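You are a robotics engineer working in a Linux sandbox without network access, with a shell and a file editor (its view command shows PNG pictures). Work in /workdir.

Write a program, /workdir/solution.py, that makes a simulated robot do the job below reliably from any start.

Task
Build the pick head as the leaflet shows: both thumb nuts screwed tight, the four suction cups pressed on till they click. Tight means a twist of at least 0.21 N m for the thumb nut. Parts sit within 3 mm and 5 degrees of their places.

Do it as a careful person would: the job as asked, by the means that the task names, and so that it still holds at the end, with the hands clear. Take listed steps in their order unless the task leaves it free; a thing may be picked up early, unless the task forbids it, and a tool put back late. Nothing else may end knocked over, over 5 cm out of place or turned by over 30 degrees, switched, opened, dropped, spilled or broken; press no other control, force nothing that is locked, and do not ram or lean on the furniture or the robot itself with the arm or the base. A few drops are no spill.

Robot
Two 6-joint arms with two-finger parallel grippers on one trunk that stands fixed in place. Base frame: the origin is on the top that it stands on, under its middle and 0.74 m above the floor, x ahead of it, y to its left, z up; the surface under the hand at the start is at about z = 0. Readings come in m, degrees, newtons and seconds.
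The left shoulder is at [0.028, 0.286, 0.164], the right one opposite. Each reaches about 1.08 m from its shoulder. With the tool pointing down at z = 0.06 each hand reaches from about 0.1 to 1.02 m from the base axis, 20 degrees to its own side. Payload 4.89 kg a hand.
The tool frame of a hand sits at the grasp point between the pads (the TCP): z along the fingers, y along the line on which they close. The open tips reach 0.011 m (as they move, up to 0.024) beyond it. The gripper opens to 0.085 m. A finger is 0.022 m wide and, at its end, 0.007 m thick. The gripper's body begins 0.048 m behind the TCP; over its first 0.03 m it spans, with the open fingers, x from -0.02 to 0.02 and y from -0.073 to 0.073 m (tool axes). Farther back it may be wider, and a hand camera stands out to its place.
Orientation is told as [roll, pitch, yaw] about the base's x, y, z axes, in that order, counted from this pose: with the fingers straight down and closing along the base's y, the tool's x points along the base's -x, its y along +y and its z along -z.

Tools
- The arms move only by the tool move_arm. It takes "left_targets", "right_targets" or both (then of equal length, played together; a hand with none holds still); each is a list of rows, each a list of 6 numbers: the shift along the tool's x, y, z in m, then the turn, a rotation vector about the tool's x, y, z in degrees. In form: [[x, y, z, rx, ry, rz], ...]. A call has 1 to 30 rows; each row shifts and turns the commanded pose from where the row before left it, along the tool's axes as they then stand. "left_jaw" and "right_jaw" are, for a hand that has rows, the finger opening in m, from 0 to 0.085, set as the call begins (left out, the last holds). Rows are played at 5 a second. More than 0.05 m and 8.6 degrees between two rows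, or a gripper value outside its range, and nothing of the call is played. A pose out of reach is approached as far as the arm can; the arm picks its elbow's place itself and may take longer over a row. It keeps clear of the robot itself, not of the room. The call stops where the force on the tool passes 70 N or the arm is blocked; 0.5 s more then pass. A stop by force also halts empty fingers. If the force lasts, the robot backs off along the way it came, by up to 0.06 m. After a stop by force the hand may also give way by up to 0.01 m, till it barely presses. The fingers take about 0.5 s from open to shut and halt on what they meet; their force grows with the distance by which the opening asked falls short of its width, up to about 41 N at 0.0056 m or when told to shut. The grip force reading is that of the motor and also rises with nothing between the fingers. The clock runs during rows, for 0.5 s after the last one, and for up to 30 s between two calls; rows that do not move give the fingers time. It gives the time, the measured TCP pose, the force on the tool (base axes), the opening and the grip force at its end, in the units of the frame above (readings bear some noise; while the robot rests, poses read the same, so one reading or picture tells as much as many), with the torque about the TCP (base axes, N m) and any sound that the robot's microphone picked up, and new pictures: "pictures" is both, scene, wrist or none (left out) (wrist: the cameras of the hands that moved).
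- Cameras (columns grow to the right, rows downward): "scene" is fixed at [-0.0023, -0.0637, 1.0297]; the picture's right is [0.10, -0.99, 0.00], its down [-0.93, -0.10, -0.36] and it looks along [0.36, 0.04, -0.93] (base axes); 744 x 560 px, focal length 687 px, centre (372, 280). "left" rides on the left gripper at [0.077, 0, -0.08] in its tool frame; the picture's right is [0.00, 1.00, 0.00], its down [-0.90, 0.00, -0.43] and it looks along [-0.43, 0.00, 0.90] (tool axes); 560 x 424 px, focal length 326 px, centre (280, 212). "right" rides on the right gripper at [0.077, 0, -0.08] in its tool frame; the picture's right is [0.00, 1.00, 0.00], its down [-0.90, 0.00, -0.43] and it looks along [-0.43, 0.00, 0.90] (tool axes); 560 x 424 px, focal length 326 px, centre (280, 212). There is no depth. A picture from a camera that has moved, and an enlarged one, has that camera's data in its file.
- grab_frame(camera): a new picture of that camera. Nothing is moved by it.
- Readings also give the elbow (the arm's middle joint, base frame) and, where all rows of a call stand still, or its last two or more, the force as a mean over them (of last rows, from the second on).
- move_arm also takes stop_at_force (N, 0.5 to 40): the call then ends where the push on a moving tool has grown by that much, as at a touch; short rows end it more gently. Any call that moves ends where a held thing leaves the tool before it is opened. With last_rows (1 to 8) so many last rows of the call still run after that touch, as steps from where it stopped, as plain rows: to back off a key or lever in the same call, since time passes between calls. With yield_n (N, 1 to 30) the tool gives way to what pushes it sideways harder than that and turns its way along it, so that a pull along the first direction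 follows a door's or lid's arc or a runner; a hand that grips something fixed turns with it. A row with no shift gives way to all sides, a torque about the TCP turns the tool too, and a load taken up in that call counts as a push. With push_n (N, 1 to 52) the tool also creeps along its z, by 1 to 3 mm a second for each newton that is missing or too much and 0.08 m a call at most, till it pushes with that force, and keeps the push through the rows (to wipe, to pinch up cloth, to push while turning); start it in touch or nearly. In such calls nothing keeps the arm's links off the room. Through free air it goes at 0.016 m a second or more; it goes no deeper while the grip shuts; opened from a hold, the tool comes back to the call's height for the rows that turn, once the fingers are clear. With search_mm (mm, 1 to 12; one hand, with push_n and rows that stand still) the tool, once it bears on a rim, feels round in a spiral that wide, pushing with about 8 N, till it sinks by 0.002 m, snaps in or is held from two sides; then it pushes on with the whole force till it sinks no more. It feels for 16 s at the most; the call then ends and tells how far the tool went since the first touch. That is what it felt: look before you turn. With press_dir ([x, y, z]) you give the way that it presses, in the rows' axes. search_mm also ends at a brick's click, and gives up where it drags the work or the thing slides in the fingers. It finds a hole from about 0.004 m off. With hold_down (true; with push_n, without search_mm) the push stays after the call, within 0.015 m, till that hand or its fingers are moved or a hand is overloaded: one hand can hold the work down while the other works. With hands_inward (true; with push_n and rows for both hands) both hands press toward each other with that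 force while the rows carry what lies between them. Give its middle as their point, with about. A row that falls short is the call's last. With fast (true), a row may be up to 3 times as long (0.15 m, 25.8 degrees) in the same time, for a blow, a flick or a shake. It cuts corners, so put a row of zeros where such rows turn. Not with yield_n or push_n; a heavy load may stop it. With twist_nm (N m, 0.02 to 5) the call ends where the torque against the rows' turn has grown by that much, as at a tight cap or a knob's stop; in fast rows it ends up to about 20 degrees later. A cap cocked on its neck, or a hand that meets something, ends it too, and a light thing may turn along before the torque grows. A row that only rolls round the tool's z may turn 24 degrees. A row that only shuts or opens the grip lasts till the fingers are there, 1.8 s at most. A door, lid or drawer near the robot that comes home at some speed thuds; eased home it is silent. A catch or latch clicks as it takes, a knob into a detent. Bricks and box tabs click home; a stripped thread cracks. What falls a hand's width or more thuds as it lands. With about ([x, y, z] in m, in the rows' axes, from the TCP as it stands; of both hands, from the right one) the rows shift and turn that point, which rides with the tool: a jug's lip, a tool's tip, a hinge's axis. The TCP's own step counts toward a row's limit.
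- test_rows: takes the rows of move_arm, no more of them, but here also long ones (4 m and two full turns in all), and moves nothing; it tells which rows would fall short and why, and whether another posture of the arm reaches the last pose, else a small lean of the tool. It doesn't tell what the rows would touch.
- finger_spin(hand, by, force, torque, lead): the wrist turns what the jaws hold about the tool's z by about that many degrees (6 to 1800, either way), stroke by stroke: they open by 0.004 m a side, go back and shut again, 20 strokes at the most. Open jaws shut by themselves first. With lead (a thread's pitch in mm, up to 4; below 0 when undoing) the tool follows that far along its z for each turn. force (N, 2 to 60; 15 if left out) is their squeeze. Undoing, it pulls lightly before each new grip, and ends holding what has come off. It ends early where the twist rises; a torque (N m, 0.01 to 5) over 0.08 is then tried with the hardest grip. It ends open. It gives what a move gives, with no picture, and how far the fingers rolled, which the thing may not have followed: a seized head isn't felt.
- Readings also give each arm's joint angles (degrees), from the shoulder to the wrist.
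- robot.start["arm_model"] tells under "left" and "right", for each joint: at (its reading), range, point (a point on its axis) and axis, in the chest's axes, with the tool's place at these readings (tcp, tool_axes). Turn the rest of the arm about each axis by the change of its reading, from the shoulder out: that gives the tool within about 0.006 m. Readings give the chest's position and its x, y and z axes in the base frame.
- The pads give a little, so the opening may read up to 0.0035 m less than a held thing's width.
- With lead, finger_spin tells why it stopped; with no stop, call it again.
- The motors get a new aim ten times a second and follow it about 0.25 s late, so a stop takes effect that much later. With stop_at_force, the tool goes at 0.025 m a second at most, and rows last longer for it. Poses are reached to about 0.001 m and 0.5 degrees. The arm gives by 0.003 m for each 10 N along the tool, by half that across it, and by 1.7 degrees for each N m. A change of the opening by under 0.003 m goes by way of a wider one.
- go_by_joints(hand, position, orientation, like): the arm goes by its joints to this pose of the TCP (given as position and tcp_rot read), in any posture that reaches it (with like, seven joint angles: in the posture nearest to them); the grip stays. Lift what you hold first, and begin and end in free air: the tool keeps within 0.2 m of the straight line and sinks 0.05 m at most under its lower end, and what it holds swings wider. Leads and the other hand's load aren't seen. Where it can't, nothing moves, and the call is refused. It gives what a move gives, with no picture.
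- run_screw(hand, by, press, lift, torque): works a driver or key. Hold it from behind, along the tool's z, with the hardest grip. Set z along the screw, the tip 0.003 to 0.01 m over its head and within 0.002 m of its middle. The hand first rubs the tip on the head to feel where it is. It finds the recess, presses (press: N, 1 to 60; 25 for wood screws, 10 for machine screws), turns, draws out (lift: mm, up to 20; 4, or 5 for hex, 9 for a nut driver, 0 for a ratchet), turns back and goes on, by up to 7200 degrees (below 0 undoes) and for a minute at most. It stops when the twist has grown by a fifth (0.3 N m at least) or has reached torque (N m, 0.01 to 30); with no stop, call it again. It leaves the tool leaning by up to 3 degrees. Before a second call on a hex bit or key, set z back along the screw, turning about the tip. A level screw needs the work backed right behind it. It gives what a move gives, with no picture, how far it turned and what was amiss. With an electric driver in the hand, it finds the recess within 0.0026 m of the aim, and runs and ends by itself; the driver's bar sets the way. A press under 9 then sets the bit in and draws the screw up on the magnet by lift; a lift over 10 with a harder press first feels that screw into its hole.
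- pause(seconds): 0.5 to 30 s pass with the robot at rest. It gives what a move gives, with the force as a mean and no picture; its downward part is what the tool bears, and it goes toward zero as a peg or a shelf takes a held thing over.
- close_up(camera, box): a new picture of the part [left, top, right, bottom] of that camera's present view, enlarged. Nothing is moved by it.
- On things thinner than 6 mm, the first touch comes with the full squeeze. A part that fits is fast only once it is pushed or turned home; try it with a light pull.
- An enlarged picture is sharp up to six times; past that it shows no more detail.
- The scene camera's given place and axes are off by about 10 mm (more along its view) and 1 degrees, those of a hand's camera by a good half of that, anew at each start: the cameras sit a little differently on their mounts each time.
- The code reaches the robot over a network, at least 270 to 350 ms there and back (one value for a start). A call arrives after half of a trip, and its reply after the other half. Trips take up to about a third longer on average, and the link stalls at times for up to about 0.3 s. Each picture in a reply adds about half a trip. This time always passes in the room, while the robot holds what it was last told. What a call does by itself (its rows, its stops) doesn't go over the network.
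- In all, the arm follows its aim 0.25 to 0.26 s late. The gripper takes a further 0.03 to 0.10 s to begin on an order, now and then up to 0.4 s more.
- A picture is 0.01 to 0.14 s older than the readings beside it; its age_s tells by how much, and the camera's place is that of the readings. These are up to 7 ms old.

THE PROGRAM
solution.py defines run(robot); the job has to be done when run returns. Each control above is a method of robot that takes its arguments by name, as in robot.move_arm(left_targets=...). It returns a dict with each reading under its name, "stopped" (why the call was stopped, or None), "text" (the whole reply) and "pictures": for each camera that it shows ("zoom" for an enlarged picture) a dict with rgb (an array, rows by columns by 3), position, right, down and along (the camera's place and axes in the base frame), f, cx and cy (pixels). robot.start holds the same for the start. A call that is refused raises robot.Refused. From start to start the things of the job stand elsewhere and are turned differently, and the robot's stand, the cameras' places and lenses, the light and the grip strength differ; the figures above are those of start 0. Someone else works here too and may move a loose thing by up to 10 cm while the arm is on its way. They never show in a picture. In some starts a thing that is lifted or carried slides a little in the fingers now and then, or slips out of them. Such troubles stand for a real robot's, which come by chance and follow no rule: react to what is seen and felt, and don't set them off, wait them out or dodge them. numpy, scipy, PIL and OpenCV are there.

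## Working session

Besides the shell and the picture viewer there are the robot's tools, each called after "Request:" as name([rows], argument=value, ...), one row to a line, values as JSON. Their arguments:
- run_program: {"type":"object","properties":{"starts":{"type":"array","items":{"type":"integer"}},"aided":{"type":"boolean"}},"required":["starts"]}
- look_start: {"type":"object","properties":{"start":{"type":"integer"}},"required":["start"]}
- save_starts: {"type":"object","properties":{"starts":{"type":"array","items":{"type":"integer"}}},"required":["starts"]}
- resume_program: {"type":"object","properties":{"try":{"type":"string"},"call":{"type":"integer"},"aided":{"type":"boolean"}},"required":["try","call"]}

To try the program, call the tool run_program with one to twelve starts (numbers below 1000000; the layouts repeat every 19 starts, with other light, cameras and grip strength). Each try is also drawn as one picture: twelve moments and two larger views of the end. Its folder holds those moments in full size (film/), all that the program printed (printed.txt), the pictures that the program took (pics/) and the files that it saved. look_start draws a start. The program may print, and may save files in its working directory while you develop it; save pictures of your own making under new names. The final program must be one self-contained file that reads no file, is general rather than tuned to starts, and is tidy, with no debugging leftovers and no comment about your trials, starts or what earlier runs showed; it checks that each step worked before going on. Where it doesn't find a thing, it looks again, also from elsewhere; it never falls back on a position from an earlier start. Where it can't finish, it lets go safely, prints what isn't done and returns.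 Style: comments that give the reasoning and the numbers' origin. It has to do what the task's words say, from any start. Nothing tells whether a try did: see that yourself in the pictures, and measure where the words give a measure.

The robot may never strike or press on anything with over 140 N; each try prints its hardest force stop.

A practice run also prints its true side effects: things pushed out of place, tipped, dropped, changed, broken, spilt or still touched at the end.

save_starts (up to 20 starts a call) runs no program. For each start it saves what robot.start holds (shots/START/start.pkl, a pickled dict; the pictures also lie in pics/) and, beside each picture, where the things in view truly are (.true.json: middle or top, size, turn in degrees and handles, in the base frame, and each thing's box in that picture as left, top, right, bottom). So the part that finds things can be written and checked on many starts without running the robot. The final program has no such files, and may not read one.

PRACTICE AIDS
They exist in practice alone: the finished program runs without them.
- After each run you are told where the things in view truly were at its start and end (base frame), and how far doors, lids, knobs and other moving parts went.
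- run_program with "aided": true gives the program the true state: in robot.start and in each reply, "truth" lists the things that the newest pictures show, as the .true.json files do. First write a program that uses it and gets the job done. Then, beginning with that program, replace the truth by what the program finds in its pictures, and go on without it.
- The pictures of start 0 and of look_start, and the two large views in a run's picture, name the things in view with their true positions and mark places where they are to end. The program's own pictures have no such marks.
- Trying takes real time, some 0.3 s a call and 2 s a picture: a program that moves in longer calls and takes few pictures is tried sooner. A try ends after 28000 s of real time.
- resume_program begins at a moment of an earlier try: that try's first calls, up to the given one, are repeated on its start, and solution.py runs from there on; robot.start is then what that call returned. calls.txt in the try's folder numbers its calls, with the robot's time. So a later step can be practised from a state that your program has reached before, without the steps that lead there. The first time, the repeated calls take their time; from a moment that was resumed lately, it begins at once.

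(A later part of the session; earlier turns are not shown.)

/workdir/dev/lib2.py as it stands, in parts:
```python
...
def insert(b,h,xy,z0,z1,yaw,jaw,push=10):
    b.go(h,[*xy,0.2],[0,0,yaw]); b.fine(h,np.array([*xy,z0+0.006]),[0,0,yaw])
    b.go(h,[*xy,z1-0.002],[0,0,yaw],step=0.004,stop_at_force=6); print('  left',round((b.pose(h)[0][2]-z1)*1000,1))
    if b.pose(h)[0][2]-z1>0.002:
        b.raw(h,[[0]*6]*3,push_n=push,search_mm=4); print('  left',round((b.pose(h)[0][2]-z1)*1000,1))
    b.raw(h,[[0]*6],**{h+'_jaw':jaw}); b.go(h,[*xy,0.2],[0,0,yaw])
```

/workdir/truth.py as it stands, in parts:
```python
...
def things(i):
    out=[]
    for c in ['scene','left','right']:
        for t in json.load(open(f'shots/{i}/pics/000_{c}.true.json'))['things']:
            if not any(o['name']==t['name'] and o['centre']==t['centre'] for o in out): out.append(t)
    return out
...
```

```bash
cd /workdir && cat src/50_bench.py src/60_hand.py
```

```text
# ------------------------------------------------------------------ the bench

class Ground:
    """A height map of whatever stands about besides the known things: leaflets, walls, others' work.

    It starts out full and is carved away: a point is free if some view saw bare bench behind it.
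    """

    CELL, CORNER, SIZE = 0.004, np.array([-0.12, -1.0]), (230, 475)
    # The second last level lies just above the leaflets; the last one stands for walls.
    LEVELS = np.array([6, 12, 20, 30, 42, 56, 75, 100, 130, 165, 200, 240, 280, 9999]) * MM

    def __init__(self, shoulders):
        self.points = np.moveaxis(np.indices(self.SIZE), 0, -1) * self.CELL + self.CORNER
        x, y = np.moveaxis(self.points, -1, 0)
        self.height = np.where((x < 0.56) & (abs(y) < 0.5), *self.LEVELS[-2:])  # no wall comes nearer the robot
        # The robot hides its own feet, and nothing tall can stand where its shoulders swing.
        for radius, height in ((0.22, self.LEVELS[6]), (0.1, 0)):
            for shoulder in shoulders:
                self.height[np.hypot(x - shoulder[0], y - shoulder[1]) < radius] = height
        self.height[np.hypot(x, y) < 0.075] = 0
        self.measure()

    def carve(self, views, known):
        for view in views:
            bare = cv2.morphologyEx(np.uint8(abs(view.tint()) < 0.15), cv2.MORPH_OPEN, np.ones((3, 3)))
            cover = view.cover(known, 0.002)  # a known thing hides only what is lower than itself
            floor = np.where(view.clear, np.where(np.isnan(cover), np.where(bare, 0, np.inf), cover), np.inf)
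            for level in self.LEVELS[:-1]:
                cells = np.nonzero(self.height > level)
                points = np.c_[self.points[cells], np.full(len(cells[0]), level)]
                free = sample(floor, view.project(points), np.inf) <= level
                self.height[cells[0][free], cells[1][free]] = level
        self.erase(known)

    def erase(self, known):
        own = np.zeros(self.SIZE, np.uint8)
        for thing in known:
            for solid in thing.corners(0.005):
                cells = np.rint((solid[:, :2] - self.CORNER) / self.CELL).astype(np.int32)
                cv2.fillConvexPoly(own, cv2.convexHull(cells[:, ::-1].copy()), 1)
        self.height[own > 0] = 0
        self.measure()

    def measure(self):
        """For each level, how far aside the nearest cell lies that is higher."""
        self.aside = np.dstack([cv2.distanceTransform(np.uint8(self.height <= level), cv2.DIST_L2, 5)
                                for level in self.LEVELS[:-1]]).clip(0.5, 100)
        self.aside = (self.aside - 0.5) * np.float32(self.CELL)

    def distance(self, points):
        cell = np.clip(np.rint((points[..., :2] - self.CORNER) / self.CELL).astype(int), 0, np.subtract(self.SIZE, 1))
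        above = np.maximum(points[..., 2:] - self.LEVELS[1:], 0)
        return np.minimum(np.sqrt((self.aside[cell[..., 0], cell[..., 1]] ** 2 + above ** 2).min(-1)), points[..., 2])


class Bench:
    """All that is known about the workplace."""

    def __init__(self, shoulders):
        self.ground = Ground(shoulders)
        self.body = None
        self.fixtures = []  # rack, peg board and plate rest
        self.loose = []  # the job's parts that lie about
        self.fitted = []  # the parts on the body, posed in its frame

    def assembly(self):
        if self.body is None:
            return []
        return [self.body, *(Thing(part.shape, self.body.pose @ part.pose) for part in self.fitted)]

    def things(self, but=None):
        return [thing for thing in self.assembly() + self.fixtures + self.loose if thing is not but]

    def gap(self, spheres, but=None):
        """The least gap between (each of a stack of) sets of spheres and all that is on the bench."""
        centres, radii = spheres[..., :3], spheres[..., 3]
        gaps = self.ground.distance(centres) - radii
        for thing in self.things(but):
            near = ((centres - thing.middle) ** 2).sum(-1) < (radii + thing.shape.radius + 0.03) ** 2
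            if near.any():
                gaps[near] = np.minimum(gaps[near], thing.distance(centres[near]) - radii[near])
        return gaps.min(-1)
# -------------------------------------------------------------------- moving

# Raised high, with the shoulder swung back so that the other hand can reach in under it.
PARKED = np.radians([35, -5, 22, 60, 90, 0])
SELF_GAP = 0.035  # the arm's controller balks at some postures with less room than this
ROW_SHIFT, ROW_TURN = 0.045, math.radians(7.8)  # a little under the limits for one row


def straight(start, goal, stride=ROW_SHIFT):
    step = difference(goal, start)
    count = math.ceil(max(np.linalg.norm(step[:3]) / stride, np.linalg.norm(step[3:]) / ROW_TURN, 1))
    return [nudged(start, step * (i + 1) / count) for i in range(count)]


class Hand:
    """One arm with its gripper and camera. While it works, the other one is parked."""

    def __init__(self, name, robot, readings, bench):
        self.name, self.robot, self.readings, self.bench = name, robot, readings, bench
        self.linkage = Linkage(name, robot.start)
        self.parked_spheres = self.linkage.all_spheres(PARKED, WIDE_OPEN)
        self.other = None
        self.mount, self.bench_tint = CAMERA, 0.0
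        self.aim, self.aim_age = self.pose, 1
        self.jaw = WIDE_OPEN
        self.load = None  # the held part, posed in the tool frame

    def reading(self, name):
        return self.readings[f"{self.name}_{name}"]

    @property
    def pose(self):
        return frame(tool_axes(*self.reading("tcp_rot")), self.reading("position"))

    @property
    def joints(self):
        return np.radians(np.delete(self.reading("joint angles"), 2))

    @property
    def opening(self):
        return self.reading("opening")

    @property
    def is_parked(self):
        return abs(self.joints - PARKED).max() < 0.05

    def spheres(self):
        return self.linkage.all_spheres(self.joints, round(self.opening, 3))

    def heed(self, reply, aim=None):
        """Takes in a reply. Rows count from the commanded pose, which can't be read; as each move
        ends about 0.5 mm off at random, it is estimated by a running mean."""
        self.readings.update(reply)
        self.aim_age = 0 if aim is None else self.aim_age + 1
        if aim is None:
            self.aim = self.pose
        else:
            self.aim = nudged(aim, difference(self.pose, aim) / min(self.aim_age, 3))
        return reply

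    def play(self, poses, jaw=None, rest=0, **options):
        """Runs through the poses and stays for some rows; the reply's "stopped" tells if it didn't."""
        steps = [np.linalg.inv(before) @ after for before, after in itertools.pairwise([self.aim, *poses])]
        rows = [np.r_[step[:3, 3], np.degrees(rotvec(step[:3, :3]))].tolist() for step in steps] + [[0] * 6] * rest
        if jaw is not None:
            self.jaw = options[f"{self.name}_jaw"] = float(min(jaw, WIDE_OPEN))
        for first in range(0, len(rows), 30):
            reply = self.robot.move_arm(**{f"{self.name}_targets": rows[first:first + 30]}, **options)
            if "out of reach" in reply["text"]:
                raise OutOfReach(self.heed(reply) and f"the {self.name} arm fell short")
            if reply["stopped"] or "push_n" in options:
                return self.heed(reply)
        return self.heed(reply, poses[-1] if len(poses) else self.aim)

    def move(self, goal, jaw=None, rest=0):
        """In a straight line, through what should be free air."""
        if self.play(straight(self.aim, goal), jaw, rest)["stopped"]:
            raise Setback(f"the {self.name} hand met something")

    def rise(self, height):
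        self.move(shifted(self.aim, height * UP))

    def feel(self, goal, force):
        """Creeps toward the goal; tells whether it touched something on the way."""
        return bool(self.play(straight(self.aim, goal, 0.004), stop_at_force=force)["stopped"])

    def set_jaw(self, jaw):
        self.play([], jaw, rest=1)

    def gaps(self, q, jaw):
        """For a stack of postures: the room to the robot itself, and to all else."""
        root, fore, wrist = self.linkage.spheres(q)
        tool = hand_spheres(round(jaw, 3))
        if self.load is not None:
            tool = np.vstack([tool, carry_spheres(self.load.pose, self.load.shape.spheres)])
        moving = np.concatenate([fore, wrist, carry_spheres(self.linkage.forward(q), tool)], -2)
        to_other = sphere_gap(np.concatenate([root, moving], -2), self.other.parked_spheres)
        return np.minimum(self.linkage.own_gap(q, round(jaw, 3)), to_other), self.bench.gap(moving)

    def rows_between(self, a, b):
        """Postures on the straight way through joint space, each within one row of the last."""
        count = 1
        while True:
            q = np.linspace(a, b, count + 1)
            poses = self.linkage.forward(q)
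            shift = np.linalg.norm(np.diff(poses[:, :3, 3], axis=0), axis=1).max()
            twist = Rotation.from_matrix(poses[1:, :3, :3] @ np.swapaxes(poses[:-1, :3, :3], 1, 2)).magnitude().max()
            excess = max(shift / ROW_SHIFT, twist / ROW_TURN, abs(q[1] - q[0]).max() / 0.3)
            if excess <= 1:
                return q[1:]
            count = math.ceil(count * excess)

    def route(self, goal, jaw):
        """A clear way to the goal posture, or None. Low ways come first: what slips out falls less far."""
        ends = np.array([self.joints, goal])
        own_room, room = self.gaps(ends, jaw)
        own_room, room = min(SELF_GAP, own_room.min() - 0.003), min(0.015, room.min() - 0.002)
        poses = self.linkage.forward(ends)
        in_front = frame(FINGERS_DOWN, (0.36, -0.15 * self.linkage.side, 0))
        for detour, height in itertools.product((False, True), (0, 0.1, 0.14, 0.2, 0.27, 0.34, 0.42)):
            stops = np.array([poses[0], *[in_front] * detour, poses[1]])
            stops[:, 2, 3] = np.maximum(stops[:, 2, 3], height)
            q, able = self.linkage.inverse(stops)
            if detour:
                q[1, 5] = ends[:, 5].mean()
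            if able.all():
                corners = [ends[0], *q, ends[1]]
                legs = [self.rows_between(a, b) for a, b in itertools.pairwise(corners) if abs(a - b).max() > 1e-4]
                path = np.vstack(legs or [ends[1]])
                own_gap, gap = self.gaps(path, jaw)
                if own_gap.min() >= own_room and gap.min() >= room:
                    return path
        return None

    def follow(self, path, jaw=None, rest=0):
        if self.play(self.linkage.forward(path), jaw, rest)["stopped"]:
            raise Setback(f"the {self.name} arm met something on its way")

    def travel(self, goal, jaw=None, rest=0):
        self.other.park()
        q, able = self.linkage.inverse(goal)
        path = self.route(q, max(self.opening, jaw or 0)) if able else None
        if path is None:
            raise OutOfReach(f"there is no clear way for the {self.name} arm")
        self.follow(path, jaw, rest)

    def park(self):
        if not self.is_parked:
            path = self.route(PARKED, self.opening)
            if path is None:
                raise OutOfReach(f"there is no clear way to park the {self.name} arm")
            self.follow(path)

    def effort(self, q):
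        """Roughly the seconds that it takes to get to each posture, parking the other arm included."""
        return (abs(q - self.joints) * [3, 2.5, 2, 1.5, 1.5, 1.5]).max(-1) + 5 * (not self.other.is_parked)

    def picture(self, picture):
        return View(self, self.pose, cv2.GaussianBlur(picture["rgb"], (0, 0), 0.7), picture["f"],
                    np.array([picture["cx"], picture["cy"]]) - 0.5,
                    np.vstack([self.spheres(), self.other.spheres(), MAST]))

    def look(self):
        reply = self.robot.grab_frame(camera=self.name)
        view = self.picture(reply["pictures"][self.name])
        # The bench's blue fills most of a view; its tint differs from camera to camera.
        blues = blueness(view.rgb)[view.clear]
        blues = blues[(blues > 0.15) & (blues < 0.75)]
        if len(blues) > 0.25 * view.clear.size:
            self.bench_tint = float(np.median(blues))
        return view

    def zoom(self, view, point, radius):
        """An enlargement of the present view round a point. Past six times it would gain nothing."""
        size = np.array(view.rgb.shape[1::-1])
        half = size / 2 * np.clip(2 * radius / view.grain(point) / size[1], 1 / 6, 1)
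        middle = np.clip(view.project(point), half, size - half)
        box_ = np.rint(np.r_[middle - half, middle + half]).astype(int).tolist()
        return self.picture(self.robot.close_up(camera=self.name, box=box_)["pictures"]["zoom"])


def look_at(hands, target, distance, slant=25, unlike=(), toward=None):
    """Takes a view of the target from about that distance and slant, with one of the hands.

    It picks the handiest place with a free line of sight, turned away from the views in `unlike`,
    and handy for going on to the posture `toward`.
    """
    options = []
    choices = grid((1, 1.3, 1.7), {slant, 0, 25, 45}, range(0, 360, 15))
    axes = np.array([tool_axes(0, 25.5 - s, yaw) for _, s, yaw in choices])
    eyes = target - distance * choices[:, :1] * (axes @ CAMERA[:3, 2])
    poses = np.array([frame(a, eye - a @ CAMERA[:3, 3]) for a, eye in zip(axes, eyes)])
    drawback = 20 * (choices[:, 0] - 1) + 0.2 * abs(choices[:, 1] - slant)
    for view in unlike:
        apart = Rotation.from_matrix(axes @ view.tool[:3, :3].T).magnitude()
        drawback += 20 * np.maximum(0, 1 - apart / math.radians(90))
    for hand in hands:
        q, able = hand.linkage.inverse(poses)
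        cost = drawback + hand.effort(q) + (0 if toward is None else 2 * abs(q - toward).max(-1))
        options += [(cost[i], hand, q[i], eyes[i]) for i in np.flatnonzero(able)]
    for _, hand, q, eye in sorted(options, key=lambda option: option[0]):
        sight = chain(target + 0.03 * unit(eye - target), eye, 0.0, 24)
        robot = np.vstack([*hand.linkage.spheres(q), hand.other.parked_spheres, MAST])
        own_gap, gap = hand.gaps(q[None], WIDE_OPEN)
        if own_gap[0] < SELF_GAP or gap[0] < 0.02 or sphere_gap(sight, robot) < 0.01:
            continue
        try:
            # A picture is up to 0.14 s old, so the arm must have come to rest well before.
            hand.travel(hand.linkage.forward(q), WIDE_OPEN, rest=2)
        except OutOfReach:
            continue
        return hand.look()
    raise OutOfReach("there is no place to look from")
```

```bash
cd /workdir && cat src/70_survey.py dev/tail_survey.py dev/off.py dev/t11.py dev/t10.py
```

```text
# ------------------------------------------------------------------ the survey

FAR, NEAR = 0.42, 0.21  # viewing distances: with the fingers above the leaflets, and for exact work
SURE = 0.5  # the likeness from which a shape counts as found


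def signs(view, shapes, known):
    """How much each pixel suggests one of these parts (0 to 1), or NaN where it can't tell."""
    trays = [thing for thing in known if thing.shape in (RACK, BOARD)]  # parts may lie on these
    hidden = ~view.clear | ~np.isnan(view.cover([thing for thing in known if thing not in trays], 0.003))
    logs = np.log(view.rgb + np.float32(4))
    if CUP in shapes:
        sign = view.tint() > 0.3
    elif STEM not in shapes:
        sign = logs[..., 1] - logs[..., 2] > 0.35  # brass: green well above blue
    else:
        # A stem mirrors its surroundings. On the bench it is a little greyer than that and slim ...
        width = round(0.013 / (view.eye[2] / view.focal)) * 2 + 1
        sign = (-view.tint() / 0.25).clip(0, 1)
        bulk = cv2.morphologyEx(np.uint8(sign > 0.5), cv2.MORPH_OPEN, disc(width))
        sign[(cv2.dilate(bulk, disc(9)) > 0) | ~np.isnan(view.cover(trays, 0.003))] = np.nan
        # ... and on the rack or board it is darker or lighter than they are.
        plain = np.log(cv2.medianBlur(view.rgb[..., 1].copy(), 2 * width + 1) + np.float32(4))
        tops = ~np.isnan(view.cover(trays, -0.003, faces=True))
        sign[tops] = (abs(logs[..., 1] - plain)[tops] / 0.4).clip(0, 1)
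    return np.where(hidden, np.float32(np.nan), sign)


def hunches(views, shapes, known, area):
    """Places where the views agree on signs of such a part, and how strongly; the likeliest first."""
    cell = 0.003
    places = np.stack(np.meshgrid(np.arange(*area[:2], cell), np.arange(*area[2:], cell),
                                  np.array([8, 18, 28, 40, 52, 64]) * MM), -1).astype(np.float32)
    votes, count = np.zeros((2, *places.shape[:-1]), np.float32)
    for view in views:
        sign = sample(signs(view, shapes, known), view.project(places), np.nan)
        votes += np.nan_to_num(sign)
        count += ~np.isnan(sign)
    votes = ndimage.gaussian_filter(votes / (count + 0.5) * (count > 1), (1.2, 1.2, 0))
    for thing in known:
        if thing.shape in (RACK, BOARD):
            votes[thing.distance(places - 0.005 * UP) < -0.001] = 0
    peaks = (votes == ndimage.maximum_filter(votes, (7, 7, 11))) & (votes > (0.2 if STEM in shapes else 0.45))
    return [(places[peaks][i].astype(float), votes[peaks][i]) for i in np.argsort(-votes[peaks])]


def best_views(views, point, count):
    """The sharpest few views of a point, from different directions."""
    chosen = []
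    for view in sorted((view for view in views if view.shows(point)), key=lambda view: math.dist(view.eye, point)):
        if all(angle(view.eye - point, other.eye - point) > 10 for other in chosen):
            chosen.append(view)
    return chosen[:count]


class Lookout:
    """Finds things with the hand cameras and keeps the bench's record true."""

    def __init__(self, hands, bench):
        self.hands, self.bench = hands, bench

    def area(self):
        """Where the job's things may be: in front of the robot, on both sides of the body."""
        y = self.bench.body.middle[1]
        return 0.0, 0.6, y - 0.47, y + 0.47

    def sight_body(self, view, x, y, reach):
        """The body as this one view shows it, which may come from an uncalibrated camera; or None."""
        body = find_flat(BODY, [view], (x - reach, x + reach, y - reach, y + reach))
        body = fit(body, [view], spread(0.01, (1, 1, 5)))
        if body.pose[1, 0] < 0:
            body.pose = body.pose @ frame(turn(UP, 180))
        return body if likeness(body, [view]) > SURE else None

    def find_body(self):
        for x, y in itertools.product((0.3, 0.4, 0.2), (-0.1, -0.35, 0.15, 0.4)):
            with contextlib.suppress(Setback):
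                if seen := self.sight_body(look_at(self.hands, np.array([x, y, 0]), FAR, slant=0), x, y, 0.35):
                    heading = unit(seen.pose[:3, 0] * [1, 1, 0])
                    return Thing(BODY, frame(np.c_[heading, np.cross(UP, heading), UP], seen.middle * [1, 1, 0]))
        raise GiveUp("the body is nowhere to be seen")

    def calibrate(self, distance, matches):
        """Learns where each camera sits on its hand from two more views of the body; adds to the matches.

        Turning the hand tells a shifted camera from a shifted body; near and far views together
        tell a shifted camera from a turned one.
        """
        body = self.bench.body
        for hand in sorted(self.hands, key=lambda hand: hand.is_parked):
            wanted, tried = len(matches) + 2, []
            for _ in range(5):
                with contextlib.suppress(Setback):
                    tried.append(view := look_at([hand], body.middle, distance, unlike=tried))
                    if seen := self.sight_body(view, *body.middle[:2], 0.15):
                        matches.append(Match(view, seen, view.marks(seen, [seen]), 2))
                if len(matches) == wanted:
                    break
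            else:
                raise GiveUp(f"the {hand.name} camera can't be calibrated")
        for _ in range(2):
            solve(body, matches, body.pose, STANDING, self.hands)
            matches[:] = [Match(match.view, body, match.view.marks(body, [body]), 2) for match in matches]

    def sweep(self, area, views=()):
        """Yields new views until each spot in the area has been seen twice, or can't be seen."""
        x, y = np.meshgrid(np.arange(*area[:2], 0.02), np.arange(*area[2:], 0.02))
        spots, views = np.dstack([x, y, 0 * x]), list(views)
        wanted = np.full(x.shape, 2.0)
        for foot, radius in [(hand.linkage.base, 0.1) for hand in self.hands] + [((0, 0), 0.08)]:
            wanted[np.hypot(x - foot[0], y - foot[1]) < radius] = 0
        for view in views:
            wanted -= view.shows(spots) & (view.grain(spots) < 1.5 * MM)
        while (ndimage.uniform_filter(wanted.clip(0, 1), 3) > 0.6).any():
            at = min(self.hands, key=lambda hand: hand.is_parked).pose[:3, 3]
            urge = (ndimage.gaussian_filter(wanted.clip(0), 4, mode="constant") * (wanted > 0)
                    / (0.2 + np.hypot(x - at[0], y - at[1]) ** 2))
            target = spots[np.unravel_index(urge.argmax(), x.shape)]
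            wanted -= np.linalg.norm(spots - target, axis=-1) < 0.05
            tried = [view for view in views if math.dist(view.eye[:2], target[:2]) < 0.08]
            with contextlib.suppress(OutOfReach):
                views.append(look_at(self.hands, target, FAR, slant=0, unlike=tried))
                wanted -= views[-1].shows(spots) & (views[-1].grain(spots) < 1.5 * MM)
                self.bench.ground.carve(views[-1:], self.bench.things())
                yield views[-1]


def run(robot):
    import pickle,time
    t0=time.time()
    bench, readings = Bench(), dict(robot.start)
    hands=[Hand(n,robot,readings,bench) for n in('left','right')]
    hands[0].other,hands[1].other=hands[1],hands[0]
    truth={}
    grab=robot.grab_frame
    class R:
        Refused=robot.Refused
        def __getattr__(s,k): return getattr(robot,k)
        def grab_frame(s,**k):
            r=grab(**k)
            tr=r.get('truth',[])
            for t in (tr['things'] if isinstance(tr,dict) else tr): truth[(t['name'],tuple(np.round(t['centre'],2)))]=t
            return r
    for h in hands: h.robot=R()
    for h in hands: h.rise(0.09)
    for h in hands: h.follow(h.rows_between(h.joints,PARKED))
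    L=Lookout(hands,bench)
    bench.body=L.find_body(); M=[]; L.calibrate(FAR,M); views=[m.view for m in M]; bench.ground.carve(views,[bench.body])
    t1=readings['time_s']
    views+=list(L.sweep(L.area(),views))
    L.calibrate(NEAR,M); views+=[m.view for m in M[4:]]
    print(len(views),'views',t1,readings['time_s'],'real',round(time.time()-t0),'cpu',round(time.process_time()))
    pickle.dump(dict(views=[(v.hand.name,v.tool,v.rgb,v.focal,v.centre,v.robot) for v in views],mount={h.name:h.mount for h in hands},tint={h.name:h.bench_tint for h in hands},body=bench.body.pose,truth=list(truth.values()),start={k:v for k,v in robot.start.items() if k!='pictures'}),open('survey.pkl','wb'))
"""offline helpers"""
import sys,glob,pickle,time,types
import numpy as np, cv2
src=''.join(open(f).read() for f in sorted(glob.glob('/workdir/src/*.py')))
S=types.ModuleType('S'); sys.modules['S']=S; exec(compile(src,'solution_src','exec'),S.__dict__); open('/tmp/solution_src','w').write(src)
from S import *
np.set_printoptions(precision=4,suppress=True,linewidth=190)
class FH:
    def __init__(s,name): s.name=name; s.mount=CAMERA.copy(); s.bench_tint=0.4
def oldview(f,hands,r=None,mask=True):
    d=pickle.load(open(f,'rb')); k=list(d['pictures'])[0]; p=d['pictures'][k]
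    if r: d=pickle.load(open(r[1],'rb')); k=r[0]
    tool=frame(tool_axes(*d[k+'_tcp_rot']),d[k+'_position'])
    sp=carry_spheres(tool,hand_spheres(round(d[k+'_opening'],3))) if mask else np.zeros((0,4))
    return View(hands[k],tool,cv2.GaussianBlur(p['rgb'],(0,0),0.7),p['f'],np.array([p['cx'],p['cy']])-.5,sp)
def draw(v,things,sc=2,others=(),dim=True):
    im=v.rgb.copy()
    if dim: im[~v.clear]=im[~v.clear]//2+60
    im=cv2.resize(im,None,fx=sc,fy=sc,interpolation=cv2.INTER_CUBIC)[...,::-1].copy()
    for t in things:
        if t.shape.marks is None and not isinstance(t.shape,Turned): continue
        for u in v.project(carry(t.pose,v.marks(t,[o for o in others if o is not t])[:,0])):
            cv2.circle(im,tuple(np.round((u+.5)*sc-.5).astype(int)),1 if sc>1 else 0,(0,255,0),-1)
    return im
def mont(ims,cols,name='/workdir/pics/m.png'):
    h=max(i.shape[0] for i in ims); w=max(i.shape[1] for i in ims)
    W=np.zeros((h*((len(ims)+cols-1)//cols),w*cols,3),np.uint8)
    for j,i in enumerate(ims): W[j//cols*h:j//cols*h+i.shape[0],j%cols*w:j%cols*w+i.shape[1]]=i
    cv2.imwrite(name,W)
def pp(t): return f"{t.shape.name:13s} {(t.middle*1000).round(1)} tilt {angle(t.axis,UP):.1f} yaw {np.degrees(np.arctan2(t.pose[1,0],t.pose[0,0])):.2f}"
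def load(n):
    f=sorted(glob.glob(f'/workdir/runs/*_start{n}/survey.pkl'))[-1]; d=pickle.load(open(f,'rb'))
    H={h:FH(h) for h in('left','right')}
    for h in H: H[h].mount=d['mount'][h]; H[h].bench_tint=d['tint'][h]
    d['V']=[View(H[v[0]],*v[1:]) for v in d['views']]; d['H']=H; d['B']=Thing(BODY,d['body'])
    return d
def heightmap(g,sc=2):
    lv=np.searchsorted(g.LEVELS,g.height-1e-6); im=cv2.applyColorMap((lv*19).astype(np.uint8),cv2.COLORMAP_TURBO); im[g.height==0]=(255,255,255)
    return cv2.resize(im[::-1,::-1],None,fx=sc,fy=sc,interpolation=cv2.INTER_NEAREST)
SH={s.name:s for s in(BODY,RACK,BOARD,REST,PLATE,BUSH,STEM,NUT,CUP)}
FEET=[(0.06,0.42),(0.06,-0.42)]
def fixed(n): return [Thing(SH[a],b) for a,b in pickle.load(open(f'/workdir/dev/fix{n}.pkl','rb'))]
def near_truth(d,p):
    t=min((t for t in d['truth'] if t['name'] in('guide bush','nozzle stem','thumb nut','suction cup')),key=lambda t:math.dist(t['centre'][:2],p[:2])); return t,math.dist(t['centre'][:2],p[:2])
from off import *
for n in map(int,sys.argv[1:]):
    d=load(n); V=d['V']; y=d['B'].middle[1]; area=(0.0,0.6,y-.47,y+.47); K=fixed(n)
    known=K+[posed(SH[t['name']],np.array(t['centre']),UP) for t in d['truth'] if t['name'] in('guide bush','thumb nut','suction cup')]
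    t0=time.time(); P=hunches(V,(STEM,),known,area); o=[]
    for p,v in P[:14]:
        t,dist=near_truth(d,p); o.append(f"{'S' if t['name']=='nozzle stem' and dist<.03 else ''}{v:.2f}"+('' if dist<.008 else str((p*1000).round().astype(int)).replace('  ',' ')))
    print(n,len(P),f'{time.time()-t0:.1f}s',' '.join(o[:9]).replace('0.','.'))
from off import *
NAMES={'nozzle rack':RACK,'peg board':BOARD,'keeper plate':PLATE}
ims=[]
for n in map(int,sys.argv[1:]):
    d=load(n); V=d['V']; y=d['B'].middle[1]; area=(0.0,0.6,y-.47,y+.47); K=[d['B']]; t0=time.time()
    o=[]
    for sh,fl in((RACK,0),(BOARD,0),(PLATE,0.014)):
        t=find_flat(sh,V,area,fl); vs=sorted([v for v in V if v.shows(t.middle)],key=lambda v:v.grain(t.middle))[:5]
        t=fit(t,vs,STANDING,K); tr=[x for x in d['truth'] if x['name']==sh.name][0]
        o.append(f"{sh.name} {((t.middle-tr['centre'])*1000).round(1)[:2]} {(np.degrees(np.arctan2(t.pose[1,0],t.pose[0,0]))-tr['yaw']+90)%180-90:.1f} L{likeness(t,vs,K):.2f}"); K.append(t)
    K.append(Thing(REST,shifted(t.pose,-0.014*UP))); t1=time.time()
    g=Ground(); g.carve(V,K); ims.append(heightmap(g)[:,200:])
    print(n,(d['B'].middle*1000).round(1)[:2],*o,round(t1-t0,1),round(time.time()-t1,1))
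    pickle.dump([(k.shape.name,k.pose) for k in K],open(f'/workdir/dev/fix{n}.pkl','wb'))
mont(ims[:4],2)
```

```bash
cd /workdir && cat dev/lib2.py dev/lib1.py dev/build.sh truth.py; ls runs; cat runs/*_start0/calls.txt | tail -5
```

```text
import numpy as np, math, pickle, time
from scipy.spatial.transform import Rotation as Rot
from PIL import Image
R0=np.diag([-1.,1.,-1.])
def rpy2R(r): return Rot.from_euler('xyz',r,degrees=True).as_matrix()@R0
def R2rpy(R): return Rot.from_matrix(R@R0.T).as_euler('xyz',degrees=True)
class Bot:
    def __init__(s,robot):
        s.r=robot; s.last=robot.start; s.n=0
        s.cmd={h:s.pose(h) for h in('left','right')}
    def pose(s,h): return np.array(s.last[h+'_position']), rpy2R(s.last[h+'_tcp_rot'])
    def rows(s,h,p,R,step=0.045,ang=8):
        p0,Ra=s.cmd[h]
        rv=Rot.from_matrix(Ra.T@R).as_rotvec()
        n=max(1,math.ceil(np.linalg.norm(p-p0)/step),math.ceil(np.degrees(np.linalg.norm(rv))/ang))
        out=[];Rc=Ra
        for i in range(n):
            out.append([*map(float,Rc.T@(p-p0)/n),*map(float,np.degrees(rv)/n)])
            Rc=Rc@Rot.from_rotvec(rv/n).as_matrix()
        return out
    def rep(s,h,tag=''):
        l=s.last; p,R=s.cmd[h]
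        print(tag,h,np.round(p,4),'err',np.round((np.array(l[h+'_position'])-p)*1000,1),np.round(np.degrees(Rot.from_matrix(rpy2R(l[h+'_tcp_rot'])@R.T).as_rotvec()),2),'F',l[h+'_wrist_force'],'op',l[h+'_opening'],l[h+'_finger_force'],'t',l['time_s'],l['stopped'])
    def go(s,h,p,rpy=(0,0,0),jaw=None,step=0.045,hold=0,**k):
        R=rpy2R(rpy) if np.ndim(rpy)==1 else rpy
        p=np.array(p,float)
        rows=s.rows(h,p,R,step)+[[0.]*6]*hold
        while rows:
            a={h+'_targets':rows[:30]}; rows=rows[30:]
            if jaw is not None: a[h+'_jaw']=jaw
            s.last=s.r.move_arm(**a,**k)
        s.cmd[h]=(p,R)
        s.rep(h,'go')
        return s.last
    def pause(s,h,t):
        s.last=s.r.pause(seconds=t); s.rep(h,'pause')
    def save(s,rep,name):
        for c,p in rep['pictures'].items():
            Image.fromarray(p['rgb']).save(f'{name}_{c}.png')
        pickle.dump({k:v for k,v in rep.items()},open(f'{name}.pkl','wb'))
    def shot(s,c,name):
        rep=s.r.grab_frame(camera=c); s.save(rep,name); return rep['pictures'][c]
    def zoom(s,c,box,name):
        rep=s.r.close_up(camera=c,box=[int(b) for b in box]); s.save(rep,name); return rep
    def zoomat(s,c,P,half,name):
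        p,R=s.pose(c); C=p+R@[0.077,0,-0.08]; d=R.T@(np.array(P)-C)
        z=d@[-0.4305,0,0.9026]; u=280+326.5*d[1]/z; v=212+326.5*(d@[-0.9026,0,-0.4305])/z
        w=half*326.5/z
        return s.zoom(c,[max(0,u-w*1.32),max(0,v-w),min(560,u+w*1.32),min(424,v+w)],name)
def aim(P,dist,pitch,yaw):
    R=rpy2R([0,pitch,yaw]); C=np.array(P)-dist*R@[-0.4305,0,0.9026]
    return C-R@[0.077,0,-0.08],R
BX,BY=0.280,-0.095
def brief(l):
    keep=[x for x in l['text'].split('\n') if not any(x.startswith(k) for k in('left_','right_','chest','time_s','truth','left joints','right joints'))]
    if keep: print('   TEXT',keep)
class B2(Bot):
    def go(s,h,p,rpy=(0,0,0),**k):
        l=Bot.go(s,h,p,rpy,**k); brief(l)
        if l['stopped']: s.cmd[h]=s.pose(h)
        return l
    def sync(s,h): s.cmd[h]=s.pose(h)
    def fine(s,h,p,rpy,**k):
        s.go(h,p,rpy,hold=2,**k)
        if np.linalg.norm(s.pose(h)[0]-p)>0.0012: s.sync(h); s.go(h,p,rpy,hold=2)
    def raw(s,h,rows,**k):
        s.last=s.r.move_arm(**{h+'_targets':rows},**k); s.sync(h); s.rep(h,'raw'); brief(s.last); print('   torque',s.last[h+'_wrist_torque']); return s.last
def show(b,h,name,zc):
    o='right' if h=='left' else 'left'; sg=1 if h=='left' else -1
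    P=np.array([0.33,sg*0.08,0.33])
    b.go(h,P,[0,0,0 if 0 else -90*sg*0+0]); b.go(h,P,[0,0,-90*sg],hold=2)
    b.zoomat(h,P-[0,0,zc],0.025,name+'_hand')
    for tag,pit in(('side',-64.5),('low',-90)):
        p,R=aim(P-[0,0,zc],0.24,pit,90*sg)
        b.go(o,p,R,hold=3); b.zoomat(o,P-[0,0,zc],0.022 if name!='stem' else 0.038,name+'_'+tag); b.save(b.last,name+'_'+tag+'_r')
    b.go(o,[0.35,-sg*0.4,0.35])
def pick(b,h,xy,z,yaw,jaw):
    b.go(h,[*xy,0.2],[0,0,yaw],jaw=jaw); b.fine(h,np.array([*xy,z+0.04]),[0,0,yaw]); b.go(h,[*xy,z],[0,0,yaw],step=0.02)
    b.go(h,[*xy,z],[0,0,yaw],jaw=0.0); b.go(h,[*xy,0.2],[0,0,yaw])
def insert(b,h,xy,z0,z1,yaw,jaw,push=10):
    b.go(h,[*xy,0.2],[0,0,yaw]); b.fine(h,np.array([*xy,z0+0.006]),[0,0,yaw])
    b.go(h,[*xy,z1-0.002],[0,0,yaw],step=0.004,stop_at_force=6); print('  left',round((b.pose(h)[0][2]-z1)*1000,1))
    if b.pose(h)[0][2]-z1>0.002:
        b.raw(h,[[0]*6]*3,push_n=push,search_mm=4); print('  left',round((b.pose(h)[0][2]-z1)*1000,1))
    b.raw(h,[[0]*6],**{h+'_jaw':jaw}); b.go(h,[*xy,0.2],[0,0,yaw])
import numpy as np, math, pickle, time
from scipy.spatial.transform import Rotation as Rot
from PIL import Image
R0=np.diag([-1.,1.,-1.])
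def rpy2R(r): return Rot.from_euler('xyz',r,degrees=True).as_matrix()@R0
def R2rpy(R): return Rot.from_matrix(R@R0.T).as_euler('xyz',degrees=True)
class Bot:
    def __init__(s,robot):
        s.r=robot; s.last=robot.start; s.n=0
        s.cmd={h:s.pose(h) for h in('left','right')}
    def pose(s,h): return np.array(s.last[h+'_position']), rpy2R(s.last[h+'_tcp_rot'])
    def rows(s,h,p,R,step=0.045,ang=8):
        p0,Ra=s.cmd[h]
        rv=Rot.from_matrix(Ra.T@R).as_rotvec()
        n=max(1,math.ceil(np.linalg.norm(p-p0)/step),math.ceil(np.degrees(np.linalg.norm(rv))/ang))
        out=[];Rc=Ra
        for i in range(n):
            out.append([*map(float,Rc.T@(p-p0)/n),*map(float,np.degrees(rv)/n)])
            Rc=Rc@Rot.from_rotvec(rv/n).as_matrix()
        return out
    def rep(s,h,tag=''):
        l=s.last; p,R=s.cmd[h]
        print(tag,h,np.round(p,4),'err',np.round((np.array(l[h+'_position'])-p)*1000,1),np.round(np.degrees(Rot.from_matrix(rpy2R(l[h+'_tcp_rot'])@R.T).as_rotvec()),2),'F',l[h+'_wrist_force'],'op',l[h+'_opening'],l[h+'_finger_force'],'t',l['time_s'],l['stopped'])
    def go(s,h,p,rpy=(0,0,0),jaw=None,step=0.045,hold=0,**k):
        R=rpy2R(rpy) if np.ndim(rpy)==1 else rpy
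        p=np.array(p,float)
        rows=s.rows(h,p,R,step)+[[0.]*6]*hold
        while rows:
            a={h+'_targets':rows[:30]}; rows=rows[30:]
            if jaw is not None: a[h+'_jaw']=jaw
            s.last=s.r.move_arm(**a,**k)
        s.cmd[h]=(p,R)
        s.rep(h,'go')
        return s.last
    def pause(s,h,t):
        s.last=s.r.pause(seconds=t); s.rep(h,'pause')
    def save(s,rep,name):
        for c,p in rep['pictures'].items():
            Image.fromarray(p['rgb']).save(f'{name}_{c}.png')
        pickle.dump({k:v for k,v in rep.items()},open(f'{name}.pkl','wb'))
    def shot(s,c,name):
        rep=s.r.grab_frame(camera=c); s.save(rep,name); return rep['pictures'][c]
    def zoom(s,c,box,name):
        rep=s.r.close_up(camera=c,box=[int(b) for b in box]); s.save(rep,name); return rep
    def zoomat(s,c,P,half,name):
        p,R=s.pose(c); C=p+R@[0.077,0,-0.08]; d=R.T@(np.array(P)-C)
        z=d@[-0.4305,0,0.9026]; u=280+326.5*d[1]/z; v=212+326.5*(d@[-0.9026,0,-0.4305])/z
        w=half*326.5/z
        return s.zoom(c,[max(0,u-w*1.32),max(0,v-w),min(560,u+w*1.32),min(424,v+w)],name)
def aim(P,dist,pitch,yaw):
    R=rpy2R([0,pitch,yaw]); C=np.array(P)-dist*R@[-0.4305,0,0.9026]
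    return C-R@[0.077,0,-0.08],R
#!/bin/bash
cd /workdir; cat src/*.py > solution.py; for t in "$@"; do cat "$t" >> solution.py; done; python3 -m py_compile solution.py; rm -rf __pycache__
import json,glob,pickle
import numpy as np
def things(i):
    out=[]
    for c in ['scene','left','right']:
        for t in json.load(open(f'shots/{i}/pics/000_{c}.true.json'))['things']:
            if not any(o['name']==t['name'] and o['centre']==t['centre'] for o in out): out.append(t)
    return out
if __name__=='__main__':
  for i in range(19):
    d=pickle.load(open(f'shots/{i}/start.pkl','rb'))
    p=d['pictures']['scene']
    print('==',i,'cam',np.round(p['position'],2),np.round(p['along'],2),p['f'],p['rgb'].shape,'L',d['left_position'],d['left_tcp_rot'],'R',d['right_position'],d['right_tcp_rot'],'chest',d['chest position'], d['pictures']['left']['f'],d['pictures']['right']['f'])
    print('  base',d['arm_model']['left']['point'][0],d['arm_model']['right']['point'][0])
    T=things(i)
    for n in sorted(set(t['name'] for t in T)):
        print('  ',n,[(*t['centre'],)+((t['yaw'],) if n in('keeper plate','leaflet') else ())+(('tilt',t['tilt'],) if t['tilt'] else ()) for t in T if t['name']==n])
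002_start0
003_start0
004_start0
005_start0
006_start0
007_start0
007_start4
007_start5
008_start0
008_start4
008_start5
009_start18
010_start0
010_start1
010_start10
010_start11
010_start16
010_start17
010_start2
010_start3
010_start4
010_start5
010_start7
010_start9
48 149.2 s move_arm
49 153.9 s move_arm
50 154.2 s grab_frame
51 159.9 s move_arm
52 160.2 s grab_frame
```

View /workdir/start0/pics/000_scene.png

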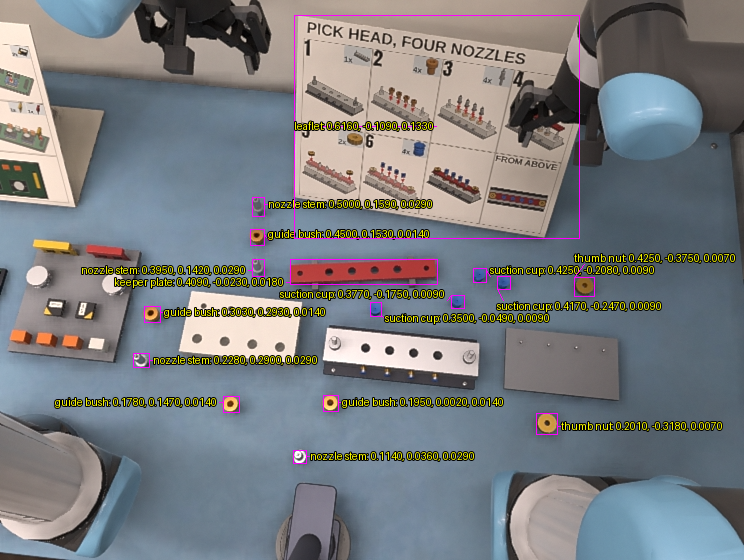

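```bash
cd /workdir && cat > /tmp/l.py <<'E'
import sys; sys.path.insert(0,'/workdir')
from truth import *
for i in range(19):
    T=things(i); o=[]
    for n,k in(('guide bush','B'),('nozzle stem','S'),('thumb nut','N'),('suction cup','C'),('keeper plate','P')):
        o.append(k+':'+' '.join(f"{round(t['centre'][0]*1000)},{round(t['centre'][1]*1000)}"+(f"z{round(t['centre'][2]*1000)}" if k!='P' and round(t['centre'][2]*1000) not in({'B':(13,14),'S':(29,),'N':(7,),'C':(9,)}[k]) else '')+(f"t{round(t['tilt'])}" if t['tilt'] else '')+(f"y{round(t['yaw'])}" if k=='P' else '') for t in T if t['name']==n))
    print(i,' | '.join(o))
print(set(t['name'] for i in range(19) for t in things(i)))
print([t for t in things(0) if t['name'] in('keeper plate','guide bush')][:2])
E
python3 /tmp/l.py; cat runs/010_start0/printed.txt | tail -3; ls runs/010_start0
```

```text
0 B:195,2 178,147 303,293 450,153 | S:228,290 500,159 114,36 395,142 | N:201,-318 425,-375 | C:425,-208 417,-247 350,-49 377,-175 | P:409,-23y-81
1 B:444,158 194,41 432,247 415,344 | S:153,97 206,167 373,113 | N:191,-296z17 524,-222 | C:357,31 483,-231 343,-149 126,-205z19 | P:426,-23y-86
2 B:379,241 206,204 216,156 388,68 | S:86,51 141,143 193,43 452,101 | N:512,-346 137,-303 | C:464,31 158,-172 171,-260 446,-237 | P:378,-82y-100
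3 B:277,359 213,374 189,61 443,-44 | S:407,264 284,155z36t4 177,109 347,-122 | N:391,-111 156,-270 | C:196,-31 124,9 384,-61 171,-131 | P:389,85y-87
4 B:148,12 351,247 | S:321,206 364,297z8t98 343,402 139,101 | N:65,-278 117,-233 | C:110,-163 145,-118 314,-108 371,-150 | P:369,42y-79
5 B:374,34 419,-71 396,-135 451,-266 | S:126,37 396,108 139,-132 | N:301,-712 449,-459 | C:358,-400 322,-438 134,-556 399,-499 | P:400,-295y-90
6 B:314,316 159,122 258,296 142,-92 | S:460,222 412,137 138,64 237,102 | N:414,-408 96,-240 | C:209,-418 230,-314z19 390,-228 257,-281z19 | P:397,-46y-94
7 B:211,261 229,123 336,302 354,96 | S:172,204 381,245 453,205 378,350 | N:391,-290 268,-366z17 | C:205,-131 230,-413 325,-420 236,-314z8t86 | P:433,-63y-94
8 B:251,396 177,241 430,233 207,-140 | S:438,399 436,291 196,6 422,106 | N:155,-241 449,-191 | C:175,-335 256,-164z19 142,-128 391,-379 | P:424,-41y-79
9 B:393,40 356,95 177,-295 177,-5 | S:443,-105 414,-30 379,-134 319,-149 | N:466,-628 | C:415,-547 202,-617 191,-533 443,-446 | P:391,-296y-82
10 B:369,214 399,149 219,193 453,242 | S:480,193 142,216 352,121z8t98 203,-15 | N:396,-178 98,-83 | C:442,0 351,63 107,-140 | P:400,5y-90
11 B:199,294 446,71 224,158 236,395 | S:406,151 110,181 284,216z36 393,201 | N:153,51 135,-84 | C:337,-337z19 470,-224 556,-252 192,-302 | P:380,-32y-89
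12 B:366,177 372,242 370,289 193,-149 | S:514,199 237,332 183,-26 146,244 | N:151,-334 435,-346 | C:356,63 134,-24 380,-433 205,-356 | P:423,12y-96
13 B:187,189 446,128 170,-28 371,325 | S:426,177 483,220 376,186 | N:171,-286 | C:442,-179 165,11 355,22 163,-111 | P:420,-18y-89
14 B:285,361 380,319 359,-61 404,224 | S:420,306 131,-21 376,147 | N:114,66 431,-297 | C:198,-343 172,16 443,-218 201,-70 | P:410,-63y-95
15 B:385,149 127,206 301,-31 346,279 | S:73,162 341,148 147,12 | N:408,-119 200,-141z17 | C:315,-273 349,-229 411,-16 179,-265z19 | P:350,5y-90
16 B:389,206 401,81 327,230 125,216 | S:150,78 302,401 | N:28,-224 188,-284z13t52 | C:95,-96 202,-157 138,-202 106,-26 | P:344,-33y-86
17 B:330,401 430,284 226,258 419,196 | S:123,228 145,183 383,247 | N:416,-340 169,-352 | C:109,-6 188,-200 178,-161 453,-124 | P:418,42y-100
18 B:220,115 199,-54 346,-101 435,196 | S:341,361z10t78 130,96 380,153 150,288 | N:431,-222 373,-247 | C:147,-192 173,-429 157,-138 340,-443 | P:434,-29y-104
{'keeper plate', 'nozzle rack', 'plate rest', 'peg board', 'yellow plug-in card', 'leaflet', 'suction cup', 'thumb nut', 'nozzle stem', 'guide bush', 'pick head body', 'red plug-in card'}
[{'name': 'guide bush', 'centre': [0.195, 0.002, 0.014], 'size': [0.022, 0.021, 0.027], 'yaw': 56.0, 'tilt': 0, 'foot_top_z': [0.0, 0.027], 'box': [323, 395, 338, 411]}, {'name': 'guide bush', 'centre': [0.178, 0.147, 0.014], 'size': [0.022, 0.021, 0.027], 'yaw': -33.0, 'tilt': 0, 'foot_top_z': [0.0, 0.027], 'box': [223, 396, 239, 412]}]
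20 views 57.4 159.9 real 196 cpu 30
calls.txt
film
film.png
pics
printed.txt
solution.py
survey.pkl
```

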